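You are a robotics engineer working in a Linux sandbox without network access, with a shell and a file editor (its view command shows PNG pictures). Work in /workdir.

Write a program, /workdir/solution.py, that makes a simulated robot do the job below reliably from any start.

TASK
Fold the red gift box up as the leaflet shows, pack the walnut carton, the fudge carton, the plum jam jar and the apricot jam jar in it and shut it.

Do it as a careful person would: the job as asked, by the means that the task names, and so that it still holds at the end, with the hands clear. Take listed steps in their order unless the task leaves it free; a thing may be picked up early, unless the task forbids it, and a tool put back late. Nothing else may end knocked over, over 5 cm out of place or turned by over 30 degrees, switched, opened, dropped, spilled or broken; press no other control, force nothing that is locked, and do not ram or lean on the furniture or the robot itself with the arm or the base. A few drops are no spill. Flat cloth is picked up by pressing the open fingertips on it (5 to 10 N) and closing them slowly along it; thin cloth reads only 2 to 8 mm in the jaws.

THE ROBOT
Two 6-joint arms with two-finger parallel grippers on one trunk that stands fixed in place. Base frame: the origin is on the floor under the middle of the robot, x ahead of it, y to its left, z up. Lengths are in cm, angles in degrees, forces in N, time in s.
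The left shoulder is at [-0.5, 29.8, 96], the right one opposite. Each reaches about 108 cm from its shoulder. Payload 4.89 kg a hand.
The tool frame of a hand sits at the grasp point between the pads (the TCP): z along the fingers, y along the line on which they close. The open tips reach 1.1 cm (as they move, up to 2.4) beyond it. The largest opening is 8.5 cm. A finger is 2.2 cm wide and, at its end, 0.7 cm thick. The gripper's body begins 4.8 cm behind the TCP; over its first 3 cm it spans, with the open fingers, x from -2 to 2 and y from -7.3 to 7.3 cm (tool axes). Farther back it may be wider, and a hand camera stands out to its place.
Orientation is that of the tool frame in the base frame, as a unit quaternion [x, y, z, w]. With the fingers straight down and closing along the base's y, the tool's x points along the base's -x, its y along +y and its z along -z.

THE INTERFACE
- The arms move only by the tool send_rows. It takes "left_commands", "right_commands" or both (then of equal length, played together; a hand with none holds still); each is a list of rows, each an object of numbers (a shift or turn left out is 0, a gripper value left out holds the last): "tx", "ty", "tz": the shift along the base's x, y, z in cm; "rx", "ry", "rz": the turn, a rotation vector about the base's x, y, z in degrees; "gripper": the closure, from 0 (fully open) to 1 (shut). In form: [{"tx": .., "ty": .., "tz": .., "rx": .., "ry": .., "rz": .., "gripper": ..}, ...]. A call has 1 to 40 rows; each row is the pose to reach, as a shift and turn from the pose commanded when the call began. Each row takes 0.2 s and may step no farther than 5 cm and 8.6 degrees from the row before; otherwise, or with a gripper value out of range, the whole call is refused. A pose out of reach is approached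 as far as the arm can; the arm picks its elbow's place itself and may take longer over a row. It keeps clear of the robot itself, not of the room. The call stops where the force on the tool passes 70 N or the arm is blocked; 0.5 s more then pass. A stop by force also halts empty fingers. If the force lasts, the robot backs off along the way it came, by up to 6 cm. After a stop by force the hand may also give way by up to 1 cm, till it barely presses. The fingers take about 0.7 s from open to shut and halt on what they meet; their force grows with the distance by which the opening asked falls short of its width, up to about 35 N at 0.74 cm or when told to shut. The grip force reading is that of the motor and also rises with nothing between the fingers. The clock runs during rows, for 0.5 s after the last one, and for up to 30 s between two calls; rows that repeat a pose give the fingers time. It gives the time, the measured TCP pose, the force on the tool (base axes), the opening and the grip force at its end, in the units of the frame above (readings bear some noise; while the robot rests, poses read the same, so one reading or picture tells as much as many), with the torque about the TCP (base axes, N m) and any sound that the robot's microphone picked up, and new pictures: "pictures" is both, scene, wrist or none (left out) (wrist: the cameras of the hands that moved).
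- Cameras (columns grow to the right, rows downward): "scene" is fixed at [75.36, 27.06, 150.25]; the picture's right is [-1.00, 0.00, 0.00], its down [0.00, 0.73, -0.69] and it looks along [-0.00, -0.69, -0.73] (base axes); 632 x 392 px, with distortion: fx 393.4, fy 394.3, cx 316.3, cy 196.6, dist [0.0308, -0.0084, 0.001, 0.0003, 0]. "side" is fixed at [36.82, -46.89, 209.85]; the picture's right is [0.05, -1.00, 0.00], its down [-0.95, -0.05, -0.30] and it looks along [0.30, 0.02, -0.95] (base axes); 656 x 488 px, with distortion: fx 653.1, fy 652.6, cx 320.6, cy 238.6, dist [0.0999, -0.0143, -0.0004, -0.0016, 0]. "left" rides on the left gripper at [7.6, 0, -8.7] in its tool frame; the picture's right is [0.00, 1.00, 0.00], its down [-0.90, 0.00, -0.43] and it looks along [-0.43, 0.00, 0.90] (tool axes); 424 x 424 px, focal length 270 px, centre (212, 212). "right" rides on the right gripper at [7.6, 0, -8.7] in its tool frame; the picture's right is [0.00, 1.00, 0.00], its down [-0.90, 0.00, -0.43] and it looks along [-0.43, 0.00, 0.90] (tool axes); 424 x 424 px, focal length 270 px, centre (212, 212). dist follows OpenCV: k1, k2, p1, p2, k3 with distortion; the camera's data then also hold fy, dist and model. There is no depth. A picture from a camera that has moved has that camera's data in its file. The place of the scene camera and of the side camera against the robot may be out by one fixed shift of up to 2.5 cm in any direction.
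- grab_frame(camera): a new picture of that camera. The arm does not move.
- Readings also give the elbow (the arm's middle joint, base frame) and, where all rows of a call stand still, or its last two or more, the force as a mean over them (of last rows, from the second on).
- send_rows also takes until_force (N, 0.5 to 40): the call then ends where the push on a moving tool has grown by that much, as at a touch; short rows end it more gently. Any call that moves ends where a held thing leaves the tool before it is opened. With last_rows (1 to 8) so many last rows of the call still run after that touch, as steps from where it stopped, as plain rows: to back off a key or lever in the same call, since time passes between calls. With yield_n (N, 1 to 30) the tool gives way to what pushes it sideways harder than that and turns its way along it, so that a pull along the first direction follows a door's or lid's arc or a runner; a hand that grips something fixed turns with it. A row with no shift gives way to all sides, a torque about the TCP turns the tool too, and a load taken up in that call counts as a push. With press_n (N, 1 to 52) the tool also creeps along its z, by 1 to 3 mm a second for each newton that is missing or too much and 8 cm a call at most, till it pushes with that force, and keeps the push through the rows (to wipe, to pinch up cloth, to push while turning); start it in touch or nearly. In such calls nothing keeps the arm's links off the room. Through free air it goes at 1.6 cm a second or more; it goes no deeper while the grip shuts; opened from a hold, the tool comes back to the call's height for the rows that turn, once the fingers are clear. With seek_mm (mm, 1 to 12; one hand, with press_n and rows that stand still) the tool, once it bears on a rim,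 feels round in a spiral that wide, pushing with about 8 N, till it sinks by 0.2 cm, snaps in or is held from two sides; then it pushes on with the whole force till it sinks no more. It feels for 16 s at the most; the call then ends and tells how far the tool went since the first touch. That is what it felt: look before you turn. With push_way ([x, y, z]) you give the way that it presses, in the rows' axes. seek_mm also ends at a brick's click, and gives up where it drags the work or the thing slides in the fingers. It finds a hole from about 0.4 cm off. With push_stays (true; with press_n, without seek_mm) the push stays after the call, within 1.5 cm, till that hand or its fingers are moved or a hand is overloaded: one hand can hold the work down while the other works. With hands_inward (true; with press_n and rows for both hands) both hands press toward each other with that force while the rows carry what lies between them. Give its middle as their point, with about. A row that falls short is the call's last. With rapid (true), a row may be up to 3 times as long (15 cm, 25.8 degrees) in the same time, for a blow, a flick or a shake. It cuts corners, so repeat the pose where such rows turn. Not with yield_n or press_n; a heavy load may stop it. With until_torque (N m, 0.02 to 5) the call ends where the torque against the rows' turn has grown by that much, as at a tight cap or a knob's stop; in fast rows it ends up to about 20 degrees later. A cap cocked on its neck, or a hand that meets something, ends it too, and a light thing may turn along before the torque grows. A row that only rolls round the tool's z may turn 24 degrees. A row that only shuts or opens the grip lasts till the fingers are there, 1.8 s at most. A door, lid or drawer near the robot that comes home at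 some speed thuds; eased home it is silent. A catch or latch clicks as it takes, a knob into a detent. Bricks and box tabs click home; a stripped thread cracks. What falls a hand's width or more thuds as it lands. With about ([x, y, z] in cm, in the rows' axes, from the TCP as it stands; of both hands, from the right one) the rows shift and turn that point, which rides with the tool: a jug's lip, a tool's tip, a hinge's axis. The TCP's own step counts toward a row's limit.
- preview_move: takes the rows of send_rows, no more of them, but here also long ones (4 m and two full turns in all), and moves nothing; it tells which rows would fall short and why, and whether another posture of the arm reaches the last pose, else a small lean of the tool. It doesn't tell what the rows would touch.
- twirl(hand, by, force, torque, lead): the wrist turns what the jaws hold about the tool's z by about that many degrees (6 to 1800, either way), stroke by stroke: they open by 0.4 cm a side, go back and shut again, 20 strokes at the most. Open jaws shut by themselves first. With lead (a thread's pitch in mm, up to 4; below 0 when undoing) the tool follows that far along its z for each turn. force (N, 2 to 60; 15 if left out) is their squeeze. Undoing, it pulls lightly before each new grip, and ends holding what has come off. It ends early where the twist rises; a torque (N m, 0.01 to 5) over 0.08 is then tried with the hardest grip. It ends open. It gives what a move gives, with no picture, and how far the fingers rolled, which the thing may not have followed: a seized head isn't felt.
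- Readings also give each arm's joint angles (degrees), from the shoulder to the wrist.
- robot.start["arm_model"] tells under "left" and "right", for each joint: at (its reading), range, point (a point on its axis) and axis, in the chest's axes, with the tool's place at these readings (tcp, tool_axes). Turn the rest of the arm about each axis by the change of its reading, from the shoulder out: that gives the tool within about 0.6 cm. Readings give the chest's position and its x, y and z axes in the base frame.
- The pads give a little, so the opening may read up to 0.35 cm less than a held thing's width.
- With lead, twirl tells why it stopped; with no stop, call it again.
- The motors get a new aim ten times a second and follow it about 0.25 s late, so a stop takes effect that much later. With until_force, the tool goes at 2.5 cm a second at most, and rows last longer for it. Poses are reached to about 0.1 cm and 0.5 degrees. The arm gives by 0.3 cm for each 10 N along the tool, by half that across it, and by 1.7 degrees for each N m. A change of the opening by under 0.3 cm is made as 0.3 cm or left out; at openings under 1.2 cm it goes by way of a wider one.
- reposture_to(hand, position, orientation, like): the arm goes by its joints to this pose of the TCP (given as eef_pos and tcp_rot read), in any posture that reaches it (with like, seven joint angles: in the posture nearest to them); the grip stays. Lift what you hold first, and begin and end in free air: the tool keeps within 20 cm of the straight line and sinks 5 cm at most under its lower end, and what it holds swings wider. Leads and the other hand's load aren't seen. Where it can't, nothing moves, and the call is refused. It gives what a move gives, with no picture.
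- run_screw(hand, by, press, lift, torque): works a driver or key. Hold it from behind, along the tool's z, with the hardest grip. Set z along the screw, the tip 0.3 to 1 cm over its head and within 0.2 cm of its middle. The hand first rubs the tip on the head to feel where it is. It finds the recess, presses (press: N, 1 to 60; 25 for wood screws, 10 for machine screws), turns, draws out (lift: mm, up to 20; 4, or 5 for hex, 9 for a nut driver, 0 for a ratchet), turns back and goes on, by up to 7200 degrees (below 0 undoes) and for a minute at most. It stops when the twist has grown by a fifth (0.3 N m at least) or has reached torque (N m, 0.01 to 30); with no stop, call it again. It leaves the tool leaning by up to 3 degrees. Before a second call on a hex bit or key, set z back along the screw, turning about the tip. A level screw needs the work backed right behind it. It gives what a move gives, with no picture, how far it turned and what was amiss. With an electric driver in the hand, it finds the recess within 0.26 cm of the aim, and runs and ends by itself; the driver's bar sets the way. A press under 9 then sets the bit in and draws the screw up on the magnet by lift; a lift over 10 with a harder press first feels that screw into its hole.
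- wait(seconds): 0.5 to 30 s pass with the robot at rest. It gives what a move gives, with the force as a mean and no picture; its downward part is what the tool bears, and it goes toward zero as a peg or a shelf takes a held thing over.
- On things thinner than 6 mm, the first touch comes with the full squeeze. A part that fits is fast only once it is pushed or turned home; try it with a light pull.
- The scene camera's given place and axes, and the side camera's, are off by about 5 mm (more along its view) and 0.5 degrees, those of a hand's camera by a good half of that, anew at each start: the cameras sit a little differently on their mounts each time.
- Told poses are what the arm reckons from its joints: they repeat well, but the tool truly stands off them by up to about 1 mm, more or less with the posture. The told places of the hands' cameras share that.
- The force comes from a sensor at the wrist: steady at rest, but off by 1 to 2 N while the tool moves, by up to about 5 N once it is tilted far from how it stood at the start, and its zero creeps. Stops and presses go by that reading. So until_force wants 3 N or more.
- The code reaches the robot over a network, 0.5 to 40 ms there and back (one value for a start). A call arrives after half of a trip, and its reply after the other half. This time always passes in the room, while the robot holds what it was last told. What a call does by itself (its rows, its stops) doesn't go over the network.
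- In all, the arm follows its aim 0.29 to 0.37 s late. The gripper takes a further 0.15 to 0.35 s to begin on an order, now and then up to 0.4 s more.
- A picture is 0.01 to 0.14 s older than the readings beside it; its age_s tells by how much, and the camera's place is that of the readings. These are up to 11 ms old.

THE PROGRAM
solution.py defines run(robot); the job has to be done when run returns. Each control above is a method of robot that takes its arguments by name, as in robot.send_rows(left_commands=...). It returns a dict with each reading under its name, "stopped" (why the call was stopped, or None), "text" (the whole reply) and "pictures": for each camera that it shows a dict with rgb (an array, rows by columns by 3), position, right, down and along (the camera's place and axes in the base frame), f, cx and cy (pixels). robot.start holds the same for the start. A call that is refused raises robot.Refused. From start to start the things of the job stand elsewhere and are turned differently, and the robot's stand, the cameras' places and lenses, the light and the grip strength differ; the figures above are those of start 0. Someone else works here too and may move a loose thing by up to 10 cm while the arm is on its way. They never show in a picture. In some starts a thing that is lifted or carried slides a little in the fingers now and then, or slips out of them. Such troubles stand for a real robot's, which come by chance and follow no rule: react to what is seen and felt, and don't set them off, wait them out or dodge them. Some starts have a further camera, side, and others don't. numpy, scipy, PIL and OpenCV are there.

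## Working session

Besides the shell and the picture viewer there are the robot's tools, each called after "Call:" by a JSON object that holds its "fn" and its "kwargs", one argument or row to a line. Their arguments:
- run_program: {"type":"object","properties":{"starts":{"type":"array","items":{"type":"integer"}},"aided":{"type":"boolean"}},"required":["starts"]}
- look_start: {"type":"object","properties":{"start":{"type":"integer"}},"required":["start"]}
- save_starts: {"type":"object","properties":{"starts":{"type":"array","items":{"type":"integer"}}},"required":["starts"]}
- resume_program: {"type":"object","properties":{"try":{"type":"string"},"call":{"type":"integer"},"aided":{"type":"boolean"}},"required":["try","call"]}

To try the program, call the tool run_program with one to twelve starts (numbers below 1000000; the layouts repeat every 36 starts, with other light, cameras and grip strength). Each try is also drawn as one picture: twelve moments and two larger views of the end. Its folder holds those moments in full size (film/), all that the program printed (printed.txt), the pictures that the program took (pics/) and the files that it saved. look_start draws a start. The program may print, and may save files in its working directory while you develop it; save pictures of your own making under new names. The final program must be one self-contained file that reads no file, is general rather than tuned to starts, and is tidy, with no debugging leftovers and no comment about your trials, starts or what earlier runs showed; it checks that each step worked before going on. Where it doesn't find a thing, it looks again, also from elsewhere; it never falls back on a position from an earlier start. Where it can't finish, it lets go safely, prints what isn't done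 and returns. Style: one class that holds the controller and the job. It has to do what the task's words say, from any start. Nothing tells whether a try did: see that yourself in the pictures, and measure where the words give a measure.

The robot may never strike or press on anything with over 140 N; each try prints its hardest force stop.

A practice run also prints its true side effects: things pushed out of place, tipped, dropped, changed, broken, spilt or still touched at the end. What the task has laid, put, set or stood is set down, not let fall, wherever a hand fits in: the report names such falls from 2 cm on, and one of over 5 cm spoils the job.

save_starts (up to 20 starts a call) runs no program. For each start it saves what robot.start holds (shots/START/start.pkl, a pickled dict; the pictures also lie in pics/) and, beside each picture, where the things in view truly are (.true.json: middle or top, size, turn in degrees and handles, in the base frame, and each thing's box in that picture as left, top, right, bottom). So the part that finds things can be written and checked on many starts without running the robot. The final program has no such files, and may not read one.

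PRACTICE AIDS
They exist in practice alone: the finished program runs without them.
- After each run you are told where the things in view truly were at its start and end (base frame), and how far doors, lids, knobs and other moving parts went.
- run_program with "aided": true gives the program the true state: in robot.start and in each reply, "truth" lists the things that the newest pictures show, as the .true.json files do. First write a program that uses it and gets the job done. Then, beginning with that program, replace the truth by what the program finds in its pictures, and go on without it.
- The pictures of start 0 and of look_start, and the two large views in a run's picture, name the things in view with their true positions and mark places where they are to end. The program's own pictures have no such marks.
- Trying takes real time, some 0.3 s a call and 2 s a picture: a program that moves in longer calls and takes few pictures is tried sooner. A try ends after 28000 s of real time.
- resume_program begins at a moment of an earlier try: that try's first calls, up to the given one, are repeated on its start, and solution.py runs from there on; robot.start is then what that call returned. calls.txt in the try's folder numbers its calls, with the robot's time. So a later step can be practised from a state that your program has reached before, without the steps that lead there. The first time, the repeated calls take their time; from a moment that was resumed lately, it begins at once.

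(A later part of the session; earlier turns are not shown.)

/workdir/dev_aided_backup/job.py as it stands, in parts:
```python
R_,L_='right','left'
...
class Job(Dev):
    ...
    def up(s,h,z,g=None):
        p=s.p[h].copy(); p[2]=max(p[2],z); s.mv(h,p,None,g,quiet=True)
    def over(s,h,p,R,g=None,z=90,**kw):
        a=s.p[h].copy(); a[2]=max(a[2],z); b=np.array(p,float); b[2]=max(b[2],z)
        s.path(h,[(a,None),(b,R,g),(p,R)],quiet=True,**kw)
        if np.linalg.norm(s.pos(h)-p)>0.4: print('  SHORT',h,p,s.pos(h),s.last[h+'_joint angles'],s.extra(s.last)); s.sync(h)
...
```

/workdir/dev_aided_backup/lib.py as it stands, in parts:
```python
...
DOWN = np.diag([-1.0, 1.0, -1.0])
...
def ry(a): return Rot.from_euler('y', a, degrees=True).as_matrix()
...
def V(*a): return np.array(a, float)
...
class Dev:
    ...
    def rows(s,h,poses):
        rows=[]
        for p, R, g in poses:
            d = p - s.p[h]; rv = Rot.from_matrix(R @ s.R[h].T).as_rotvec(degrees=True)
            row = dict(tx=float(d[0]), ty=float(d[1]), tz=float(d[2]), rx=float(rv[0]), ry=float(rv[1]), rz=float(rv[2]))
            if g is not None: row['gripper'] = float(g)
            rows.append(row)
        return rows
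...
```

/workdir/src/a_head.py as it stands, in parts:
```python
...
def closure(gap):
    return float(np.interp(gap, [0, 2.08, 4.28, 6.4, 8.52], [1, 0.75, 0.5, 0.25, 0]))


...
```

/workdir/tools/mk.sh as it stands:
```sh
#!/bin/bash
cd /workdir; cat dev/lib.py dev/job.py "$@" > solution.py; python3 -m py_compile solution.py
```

```bash
cd /workdir && cat runs/022_start0/printed.txt runs/023_start0/printed.txt runs/031_start0/printed.txt | cut -c1-200; grep SEE runs/017_start0/printed.txt | cut -c1-170
```

```text
 SEE  #2 ([68.4, -23.3, 74.1], -1.0, 0) lbe=62 rbe=63 riw=15
#6 t=244.3 r: p=[ 71.53 -33.95  82.88] err=[0.01 0.11 0.23] F=[3.  2.3 3.3] gap=0.0  
 SEE back held #8 ([68.4, -23.3, 74.1], -1.0, 0) bw=86 fw=61 lbe=62 lfe=59 rbe=60 rfe=59
 SEE back done #11 ([68.4, -23.3, 74.1], -1.0, 0) bw=38 fw=61 lbe=62 lfe=59 rbe=60 rfe=59
 SEE caged #14 ([68.4, -23.3, 74.1], -1.0, 0) bw=38 fw=61 lbe=62 lfe=59 rbe=60 rfe=59 riw=28 row=15 rwt=8
#15 t=263.1 r: p=[ 68.2  -29.31  86.38] err=[-0.1  -0.03  0.3 ] F=[-2.  -2.3  3.8] gap=1.52  
 SEE outer held #17 ([68.5, -23.3, 74.1], -1.0, 0) bw=38 fw=54 lbe=62 lfe=59 rbe=99 rfe=102 riw=21 row=97 rwt=6
  ( stopped in row 5 (right hand): the held thing left the tool; the commanded pose is now the measured one )
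 SEE right outer #23 ([68.5, -23.3, 74.1], -1.0, 0) bw=38 fw=54 lbe=62 lfe=59 rfe=64 riw=16 row=53
  SHORT left [66.  0. 92.] [65.88  0.08 91.31] [24.2, 36.8, 0.0, 74.9, 111.6, 89.4, 24.6] 
 SEE caged #31 ([68.5, -23.3, 74.1], -1.0, 0) bw=38 fw=54 lfe=59 liw=28 low=14 lwt=8 rbe=63 rfe=64 row=53
#32 t=300.3 l: p=[ 68.69 -17.33  86.35] err=[ 0.09 -0.01  0.27] F=[3.5 1.9 4.9] gap=1.44  
 SEE outer held #34 ([68.5, -23.3, 74.1], -1.0, 0) bw=38 fw=53 lbe=99 lfe=102 liw=21 low=97 lwt=5 rbe=63 rfe=63 row=52
  ( stopped in row 6 (left hand): the held thing left the tool; the commanded pose is now the measured one )
  ( stopped in row 3 (right hand): the held thing left the tool; the commanded pose is now the measured one )
 SEE left outer #43 ([68.6, -23.3, 74.1], -1.0, 0) fw=53 lbe=63 lfe=64 liw=16 low=53 rbe=63 rfe=63 riw=16 row=52
#47 t=325.2 r: p=[ 62.12 -28.68  80.51] err=[-0.02  0.01  0.11] F=[-0.8 -0.1  2. ] gap=0.28  
 SEE front up #49 ([68.6, -23.3, 74.2], -1.0, 1) fw=86 lbe=62 lfe=82 liw=16 low=41 rbe=63 rfe=82 riw=16 row=41
#51 t=332.0 l: p=[ 68.84 -12.99  82.07] err=[0.18 0.01 0.37] F=[5.3 0.6 8. ] gap=7.12  
 SEE dragged #53 ([68.5, -23.3, 74.2], 0.0, 0) fw=88 lbe=66 lfe=74 liw=16 low=17 rbe=78 rfe=82 row=34
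#54 t=334.8 l: p=[ 68.83 -13.01  81.99] err=[0. 0. 0.] F=[ 0.5  3.  20.6] gap=7.16  
 SEE pressed #56 ([68.4, -23.3, 74.2], 0.0, 0) fw=88 lbe=66 lfe=74 liw=16 low=16 rbe=78 rfe=82 row=32
 SEE released #60 ([68.4, -23.3, 74.2], 0.0, 0) bw=86 fw=88 lbe=66 lfe=74 liw=16 low=16 lid=-2 rfe=82
 SEE  #2 ([68.6, -23.3, 74.1], -1.0, 0) bw=38 fw=53 lfe=64 liw=16 low=53 rbe=63 rfe=63 riw=16 row=52
#6 t=324.3 r: p=[ 62.08 -28.65  80.47] err=[-0.06  0.04  0.07] F=[-0.3  1.   2. ] gap=0.28  
 SEE front up #8 ([68.6, -23.4, 74.2], -1.0, 0) fw=87 lbe=62 lfe=82 liw=16 low=42 rbe=63 rfe=82 riw=16 row=42
#10 t=331.1 l: p=[ 68.51 -13.85  82.09] err=[-0.03  0.05  0.44] F=[4.1 1.4 5.8] gap=7.08  
 SEE dragged #12 ([68.5, -23.4, 74.2], 0.0, 0) fw=87 lbe=86 lfe=83 liw=16 low=41 rbe=81 rfe=82 row=39
#13 t=333.2 l: p=[ 68.51 -13.93  81.94] err=[0. 0. 0.] F=[-1.5  4.4 21.2] gap=7.2  
 SEE pressed #15 ([68.5, -23.4, 74.2], -1.0, 0) fw=88 lbe=87 lfe=85 liw=16 low=42 rbe=82 rfe=83 row=35
 SEE released #19 ([68.5, -23.4, 74.1], -1.0, 0) bw=88 fw=89 lbe=87 lfe=85 liw=16 low=42 lid=-2
#21 t=343.2 r: p=[ 68.05 -42.    82.14] err=[-0.13 -0.    0.07] F=[2.  2.8 0.2] gap=5.28  
 SEE (50, 5, 20) #23 ([68.5, -23.4, 74.1], -1.0, 0) lbe=87 lfe=85 liw=16 low=42 rbe=86 rfe=87 riw=16 row=55
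#24 t=345.1 r: p=[ 68.15 -38.02  83.16] err=[-0.1  -0.03  0.03] F=[1.8 2.1 0.5] gap=5.28  
 SEE (65, 15, 28) #26 ([68.5, -23.4, 74.2], -1.0, 0) lbe=87 lfe=86 liw=16 low=42 rbe=88 rfe=88 riw=16 row=76
#27 t=347.0 r: p=[ 68.26 -34.36  82.78] err=[-0.05 -0.05  0.19] F=[ 1.8 -0.6  1.6] gap=5.32  
 SEE (78, 30, 40) #29 ([68.5, -23.4, 74.2], -1.0, 0) lbe=87 lfe=86 liw=16 low=42 rbe=90 rfe=90 riw=32 row=90 rwt=12
#30 t=349.2 r: p=[ 68.28 -32.06  82.37] err=[-0.07 -0.02  0.15] F=[-0.5 -0.5  2.6] gap=4.92  
 SEE (88, 45, 50) #32 ([68.5, -23.4, 74.1], -1.0, 0) lbe=88 lfe=86 liw=16 low=42 rbe=90 rfe=90 riw=38 row=90 rwt=51
#33 t=351.0 r: p=[ 68.33 -31.28  81.48] err=[-0.03 -0.13  0.21] F=[-2.1 -4.3  4.3] gap=4.24  
 SEE (91, 60, 62) #35 ([68.5, -23.4, 74.1], -1.0, 0) lbe=88 lfe=86 liw=16 low=42 rbe=90 rfe=90 riw=38 row=90 rwt=79
#36 t=352.9 r: p=[ 68.35 -31.89  80.14] err=[-0.   -0.09  0.26] F=[-0.2 -4.3  5.7] gap=2.96  
 SEE (91, 75, 75) #38 ([68.5, -23.4, 74.1], -1.0, 0) lbe=88 lfe=86 liw=16 low=42 rbe=90 rfe=90 riw=45 row=90 rwt=99
#39 t=354.6 r: p=[ 68.35 -32.32  79.82] err=[ 0.01 -0.02  0.41] F=[-0.7 -2.7  8. ] gap=2.12  
 SEE (91, 83, 83) #41 ([68.5, -23.4, 74.1], -1.0, 0) lbe=88 lfe=86 liw=16 low=42 rbe=90 rfe=90 riw=60 row=90 rwt=99
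#42 t=357.1 r: p=[ 68.35 -32.52  79.8 ] err=[0.01 0.33 0.85] F=[-1.2  8.1 16.6] gap=2.0  
 SEE squeezed #44 ([68.5, -23.4, 74.1], -1.0, 0) lbe=88 lfe=86 liw=16 low=42 rbe=90 rfe=90 riw=66 row=89 rwt=96
#45 t=359.6 r: p=[ 68.32 -32.47  79.76] err=[-0.02  0.38  0.81] F=[-0.2  2.8 -0.3] gap=2.16  
 SEE rolled #48 ([68.5, -23.6, 74.4], -1.0, 2) bw=90 fw=91 lbe=88 lfe=87 liw=16 llw=-2 low=43 riw=37 rwt=56
  ( stopped in row 36 (right hand): the held thing left the tool; the commanded pose is now the measured one )
 SEE rolled #6 ([68.5, -23.4, 74.1], -1.0, 0) lbe=88 lfe=88 liw=16 low=43 rbe=90 rfe=90 riw=86 row=89 rwt=82
 SEE squeezed #8 ([69.1, -23.6, 74.3], 2.0, 1) lbe=88 lfe=88 liw=16 low=43 rbe=90 rfe=90 riw=110 row=90 rwt=71
  TEXT send_rows 357.8 ['heard: click, click']
#9 t=357.8 r: p=[ 68.51 -33.06  77.76] err=[0. 0. 0.] F=[-2.3 -3.7 48.9] gap=1.0  heard: click, click
tip w 1.7776520528206419
 SEE pressed #11 ([69.1, -23.6, 74.1], 2.0, 0) lbe=88 lfe=88 liw=16 low=43 rbe=90 rfe=90 riw=98 row=90 rwt=83
  ( stopped in row 1 (left hand): the held thing left the tool; the commanded pose is now the measured one )
 SEE L released #16 ([69.3, -23.6, 74.2], 1.0, 0) bw=90 fw=91 liw=16 llw=-2 rbe=90 rfe=90 riw=93 row=90 rwt=88
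 SEE rolled #20 ([69.3, -23.6, 74.2], 0.0, 0) lbe=90 lfe=90 liw=84 low=89 lwt=83 rbe=90 rfe=90 riw=93 row=90 rwt=88
 SEE squeezed #22 ([70.0, -23.6, 74.3], -2.0, 1) lbe=90 lfe=90 liw=109 low=90 lwt=71 rbe=90 rfe=90 riw=93 row=90 rwt=88
  TEXT send_rows 383.2 ['heard: click, click']
#23 t=383.2 l: p=[ 69.45 -14.18  77.65] err=[0. 0. 0.] F=[-5.4  9.5 49.9] gap=1.0  heard: click, click
tip w 1.6676520528206424
 SEE pressed #25 ([69.9, -23.7, 74.1], -3.0, 0) lbe=90 lfe=90 liw=92 low=90 lwt=88 rbe=90 rfe=90 riw=93 row=90 rwt=88
#26 t=385.9 l: p=[ 69.32 -14.07  77.71] err=[-0.13  0.11  0.06] F=[-0.2  0.1  0.8] gap=2.12  
  SHORT left [ 58.  15. 100.] [57.89 14.99 97.23] [14.3, 15.7, 0.0, 97.2, 111.4, 90.1, 15.0] 
 SEE both #30 ([69.6, -23.5, 74.2], -1.0, 0) bw=90 fw=90 liw=91 rbe=90 rfe=90 riw=93 row=90 rwt=88
#31 t=392.4 r: p=[ 68.59 -33.02  77.77] err=[0.08 0.04 0.01] F=[1.5 2.9 0.3] gap=2.12  
#34 t=398.8 r: p=[ 69.61 -32.97  77.54] err=[0. 0. 0.] F=[ 1.   3.4 20.8] gap=2.12  
tip w 1.557652052820643
 SEE probe #36 ([69.6, -23.5, 74.2], -1.0, 0) bw=90 fw=90 liw=91 rbe=90 rfe=90 riw=90 row=90 rwt=89
  SHORT right [ 69.22 -32.96  80.11] [ 69.25 -32.97  79.24] [-5.1, 42.7, 0.0, 123.8, 211.9, 87.2, -2.6] 
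#39 t=405.4 r: p=[ 69.21 -32.95  78.24] err=[0. 0. 0.] F=[ 2.3  3.8 18.8] gap=2.12  
tip w 2.5288015895285554
 SEE probe #41 ([69.5, -23.5, 74.1], -1.0, 0) bw=90 fw=90 liw=91 rbe=90 rfe=90 riw=90 row=90 rwt=90
  SNAP 1 r ([69.5, -23.5, 74.1], -1.0, 0) fw=90 lid=-1 rbe=90 rfe=90 riw=90 row=90 rwt=89
 SEE  #1 ([74.7, -34.1, 74.1], 7.0, 0) 
 SEE flick end #7 ([75.1, -34.0, 74.1], 7.0, 0) fw=105
 SEE front #13 ([75.0, -34.0, 74.1], 7.0, 0) fw=55
 SEE moved #24 ([68.1, -23.1, 74.2], 0.0, 0) fw=60
 SEE flick end #30 ([68.1, -23.2, 74.1], 0.0, 0) fw=60 liw=41 lwt=7
 SEE flick end #40 ([68.3, -23.3, 74.2], -1.0, 0) lbe=109 liw=16
 SEE ear end #49 ([68.3, -23.3, 74.1], -1.0, 0) fw=67 lfe=103 liw=16
 SEE left done #55 ([68.3, -23.3, 74.1], -1.0, 0) fw=61 lbe=62 lfe=59 liw=16
 SEE flick end #61 ([68.3, -23.3, 74.1], -1.0, 0) fw=61 lbe=62 lfe=59 riw=40 rwt=9
 SEE ear end #66 ([68.3, -23.3, 74.1], -1.0, 0) fw=67 lbe=62 lfe=59 rfe=103 riw=15
 SEE flick end #76 ([68.4, -23.3, 74.2], -1.0, 0) lbe=62 rbe=109 rfe=59
 SEE right done #81 ([68.4, -23.3, 74.1], -1.0, 0) lbe=62 rbe=63 riw=15
 SEE back held #89 ([68.5, -23.4, 74.3], -1.0, 2) bw=17 fw=57 lfe=50 rbe=69 riw=15
 SEE back done #95 ([69.1, -22.5, 74.5], -4.0, 3) bw=4 fw=57 lfe=50 rbe=63 rfe=59 riw=14
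```

```bash
cd /workdir && cat > src/b_motion.py <<'E'
    """Arm control, sight and the job. A step that goes wrong raises RuntimeError."""

    def __init__(self, robot):
        self.robot = robot
        self.reply = robot.start
        self.aims = {hand: self.pose(hand) for hand in HANDS}
        self.mounts = {hand: np.zeros(6) for hand in HANDS}
        self.box = None
        self.goods = {}
        self.carrying = False
        self.heard = ''

    # ------------------------------------------------------------ arms

    def pose(self, hand):
        return vec(*self.reply[f'{hand}_eef_pos']), Rotation.from_quat(self.reply[f'{hand}_tcp_rot']).as_matrix()

    def gap(self, hand):
        return self.reply[f'{hand}_finger_gap']

    def interpolate(self, ways, step, twist):
        """Cuts waypoints (position, axes, opening; None keeps the last) into rows, in time for all hands."""
        poses = {hand: [(*self.aims[hand], None)] for hand in ways}
        for targets in zip(*ways.values()):
            legs = []
            for hand, target in zip(ways, targets):
                position, axes, gap = (*target, None, None)[:3]
                start, start_axes, _ = poses[hand][-1]
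                shift = np.zeros(3) if position is None else position - start
                spin = np.zeros(3) if axes is None else Rotation.from_matrix(axes @ start_axes.T).as_rotvec()
                legs.append((hand, start, start_axes, shift, spin, gap))
            count = max(math.ceil(max(np.linalg.norm(shift) / step, np.degrees(np.linalg.norm(spin)) / twist, 1) - 1e-6)
                        for _, _, _, shift, spin, _ in legs)
            for hand, start, start_axes, shift, spin, gap in legs:
                poses[hand] += [(start + shift * k / count, cv2.Rodrigues(spin * k / count)[0] @ start_axes, gap)
                                for k in range(1, count + 1)]
        return {hand: way[1:] for hand, way in poses.items()}

    def row(self, hand, position, axes, gap=None):
        start, start_axes = self.aims[hand]
        spin = Rotation.from_matrix(axes @ start_axes.T).as_rotvec(degrees=True)
        row = dict(zip(('tx', 'ty', 'tz', 'rx', 'ry', 'rz'), map(float, (*(position - start), *spin))))
        return row if gap is None else {**row, 'gripper': closure(gap)}

    def play(self, ways, step=4.0, twist=8.0, **options):
        """Moves hands through their waypoints together. True if it ended early at a touch."""
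        poses = self.interpolate(ways, step, twist)
        part = {hand: way[:36] for hand, way in poses.items()}
        self.reply = self.robot.send_rows(
            **{f'{hand}_commands': [self.row(hand, *pose) for pose in way] for hand, way in part.items()}, **options)
        stopped, text = self.reply['stopped'], self.reply['text']
        self.heard += ' '.join(re.findall(r'heard: .*', text))
        short = 'out of reach' in text
        for hand, way in part.items():
            self.aims[hand] = self.pose(hand) if stopped or short or 'press_n' in options else way[-1][:2]
        done = 36
        if short:
            raise RuntimeError('a pose was out of reach')
        if stopped and 'left the tool' in stopped:
            if self.carrying:
                raise RuntimeError('the load slipped out of the fingers')
            done = int(re.search(r'row (\d+)', stopped).group(1))
            poses = {hand: way if done < len(way) else way + way[-1:] for hand, way in poses.items()}
        elif stopped and 'changed by' in stopped:
            return True
        elif stopped:
            raise RuntimeError('the arm met something')
        rest = {hand: way[done:] for hand, way in poses.items()}
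        return all(rest.values()) and self.play(rest, step, twist, **options)

    def move(self, hand, *way, **options):
        return self.play({hand: way}, **options)

    def grip(self, hand, gap):
        self.move(hand, (None, None, gap))

    def reach(self, targets, **options):
        """Moves through free air to {hand: (position, axes[, opening])} and makes sure of arriving."""
        self.play({hand: [target, STILL] for hand, target in targets.items()}, **options)
        for _ in range(4):
            poses = {hand: self.pose(hand) for hand in targets}
            late = {hand: target for hand, target in targets.items()
                    if np.linalg.norm(poses[hand][0] - target[0]) > 0.12
                    or Rotation.from_matrix(poses[hand][1] @ target[1].T).magnitude() > math.radians(0.8)}
            if not late:
                return
            self.play({hand: [STILL] * 3 for hand in late})
            self.aims.update({hand: self.pose(hand) for hand in late})
            self.play({hand: [target, STILL] for hand, target in late.items()})
        if any(np.linalg.norm(self.pose(hand)[0] - target[0]) > 0.4 for hand, target in targets.items()):
            raise RuntimeError('the arm did not arrive')

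    def rise(self, hand, height):
        position = self.aims[hand][0]
        if position[2] < TABLE + height - 0.1:
            self.move(hand, (vec(*position[:2], TABLE + height),))

    def travel(self, hand, position, axes, gap=None, height=14):
        """Up to a height over the table, across, and straight down to a pose."""
        self.rise(hand, height)
        self.reach({hand: (vec(*position[:2], max(position[2], TABLE + height)), axes, gap)})
        self.reach({hand: (position, axes)}, step=3.0)

    def back_off(self, hand, distance):
        position, axes = self.aims[hand]
        self.move(hand, (position - distance * axes[:, 2],))

    def press(self, hand, force, way=-Z, rows=7, **options):
        self.move(hand, *[STILL] * rows, press_n=force, push_way=[float(x) for x in way], **options)

    def lift_off(self, hand, height=14):
        """Ends a press and takes the hand up."""
        self.move(hand, (self.aims[hand][0] + 1.5 * Z,), STILL)
        self.aims[hand] = self.pose(hand)
        self.rise(hand, height)

    def stand_by(self, hand):
        """Takes a hand out of the other one's way."""
        self.rise(hand, 24)
        self.reach({hand: (STAND_BY[hand], DOWN, OPEN)})

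    def can_reach(self, hand, *poses):
        text = self.robot.preview_move(**{f'{hand}_commands': [self.row(hand, *pose) for pose in poses]})['text']
        return 'short by' not in text

    def dwell(self, seconds):
        self.reply = self.robot.wait(seconds=seconds)
E
cat > dev/e20.py <<'E'
def run(robot):
    d=Job(robot)
    d.over(L_,V(55,25,104),DOWN,z=100)
    for lean in (0,20,40):
        R=ry(-lean)@DOWN
        o=robot.preview_move(right_commands=d.rows(R_,[(V(102,-12,86),R,None),(V(102,-12,77),R,None)]))
        print({k:v for k,v in o.items() if k not in('pictures',) and not k.startswith(('left_','right_','chest'))})
E
tools/mk.sh dev/e20.py
```

```text
(no output)
```

Call:
{"fn": "run_program", "kwargs": {
  "starts": [3]
}}

```text
start 3: the program ran to its end; ended at 2 s after 4 calls; force stops 0; side effects: none; picture: runs/037_start3/film.png
truly, at the start (base frame, cm): red gift box middle [80.0, -30.9, 74.1], turned -91.0 degrees; walnut carton middle [101.9, -11.8, 75.1], turned -87.0 degrees; red gift box inside top [80.4, -30.9, 74.3], turned -91.0 degrees; fudge carton middle [91.0, -53.1, 75.1], turned -90.0 degrees; plum jam jar middle [70.9, -0.2, 76.0], turned -69.0 degrees; apricot jam jar middle [73.4, -59.3, 76.0], turned -103.0 degrees; jar lid middle [72.5, 12.0, 75.3], turned 0.0 degrees; airlock cap middle [83.5, 8.5, 74.8], turned 0.0 degrees; red gift box left inner wall middle [80.2, -10.5, 74.1], turned to 0.0 degrees (shut 90.0, open 0.0); airlock float middle [83.5, 15.5, 75.7], turned 0.0 degrees; red gift box right front ear middle [70.6, -43.0, 74.1], turned to -0.0 degrees (shut 90.0, open 0.0); red gift box left front ear middle [70.8, -18.5, 74.1], turned to -0.0 degrees (shut 90.0, open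 0.0); red gift box left wall top middle [80.1, -14.1, 74.1], turned to 0.0 degrees (shut 90.0, open 0.0); sauerkraut jar middle [77.5, 27.0, 80.2], turned -90.0 degrees; red gift box front wall middle [70.6, -30.8, 74.1], turned to 0.0 degrees (shut 90.0, open 0.0); red gift box left outer wall middle [80.1, -17.7, 74.1], turned to 0.0 degrees (shut 90.0, open 0.0)
truly, at the end (base frame, cm): red gift box middle [80.0, -30.9, 74.1], turned -91.0 degrees; walnut carton middle [101.9, -11.8, 75.1], turned -87.0 degrees; red gift box inside top [80.4, -30.9, 74.3], turned -91.0 degrees; fudge carton middle [91.0, -53.1, 75.1], turned -90.0 degrees; plum jam jar middle [70.9, -0.2, 76.0], turned -69.0 degrees; apricot jam jar middle [73.4, -59.3, 76.0], turned -103.0 degrees; red gift box right front ear middle [70.6, -43.0, 74.1], turned to -0.0 degrees (shut 90.0, open 0.0); sauerkraut jar middle [77.5, 27.0, 80.2], turned -90.0 degrees; red gift box front wall middle [70.6, -30.8, 74.1], turned to 0.0 degrees (shut 90.0, open 0.0); jar lid middle [72.5, 12.0, 75.3], turned 0.0 degrees; red gift box right outer wall middle [79.9, -44.0, 74.1], turned to 0.0 degrees (shut 90.0, open 0.0); red gift box right wall top middle [79.8, -47.7, 74.1], turned to 0.0 degrees (shut 90.0, open 0.0); red gift box right inner wall middle [79.8, -51.2, 74.1], turned to 0.0 degrees (shut 90.0, open 0.0); airlock float middle [83.5, 15.5, 75.7], turned 0.0 degrees; red gift box left front ear middle [70.8, -18.5, 74.1], turned to -0.0 degrees (shut 90.0, open 0.0); airlock cap middle [83.5, 8.5, 74.8], turned 0.0 degrees
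truly, parts that move: red gift box left inner wall turns from 90 (shut) to 0 (open) degrees: 0 at the start, 0 to 0 on the way, 0 at the end; red gift box right front ear turns from 90 (shut) to 0 (open) degrees: -0 at the start, -0 to -0 on the way, -0 at the end; red gift box left front ear turns from 90 (shut) to 0 (open) degrees: -0 at the start, -0 to -0 on the way, -0 at the end; red gift box left wall top turns from 90 (shut) to 0 (open) degrees: 0 at the start, 0 to 0 on the way, 0 at the end; red gift box front wall turns from 90 (shut) to 0 (open) degrees: 0 at the start, 0 to 0 on the way, 0 at the end; red gift box left outer wall turns from 90 (shut) to 0 (open) degrees: 0 at the start, 0 to 0 on the way, 0 at the end; red gift box right outer wall turns from 90 (shut) to 0 (open) degrees: 0 at the start, 0 to 0 on the way, 0 at the end; red gift box right wall top turns from 90 (shut) to 0 (open) degrees: 0 at the start, 0 to 0 on the way, 0 at the end
{'stopped': None, 'text': 'right hand would fall short: row 1, 2 (row 1: joint 3 at its end (1 is at the shoulder); short by 9.9 cm and 0.0 degrees; no clear posture reaches the last pose from here)', 'right hand would fall short': 'row 1, 2 (row 1: joint 3 at its end (1 is at the shoulder); short by 9.9 cm and 0.0 degrees; no clear posture reaches the last pose from here)'}
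{'stopped': None, 'text': 'right hand would fall short: row 1, 2 (row 1: joint 3 at its end (1 is at the shoulder); short by 1.3 cm and 0.0 degrees; no clear posture reaches the last pose from here; it does with the tool turned by [20.0, -21.0, 7.0] degrees about the base axes)', 'right hand would fall short': 'row 1, 2 (row 1: joint 3 at its end (1 is at the shoulder); short by 1.3 cm and 0.0 degrees; no clear posture reaches the last pose from here; it does with the tool turned by [20.0, -21.0, 7.0] degrees about the base axes)'}
{'stopped': None, 'text': 'every row is in reach', 'every row is in reach': ''}
```

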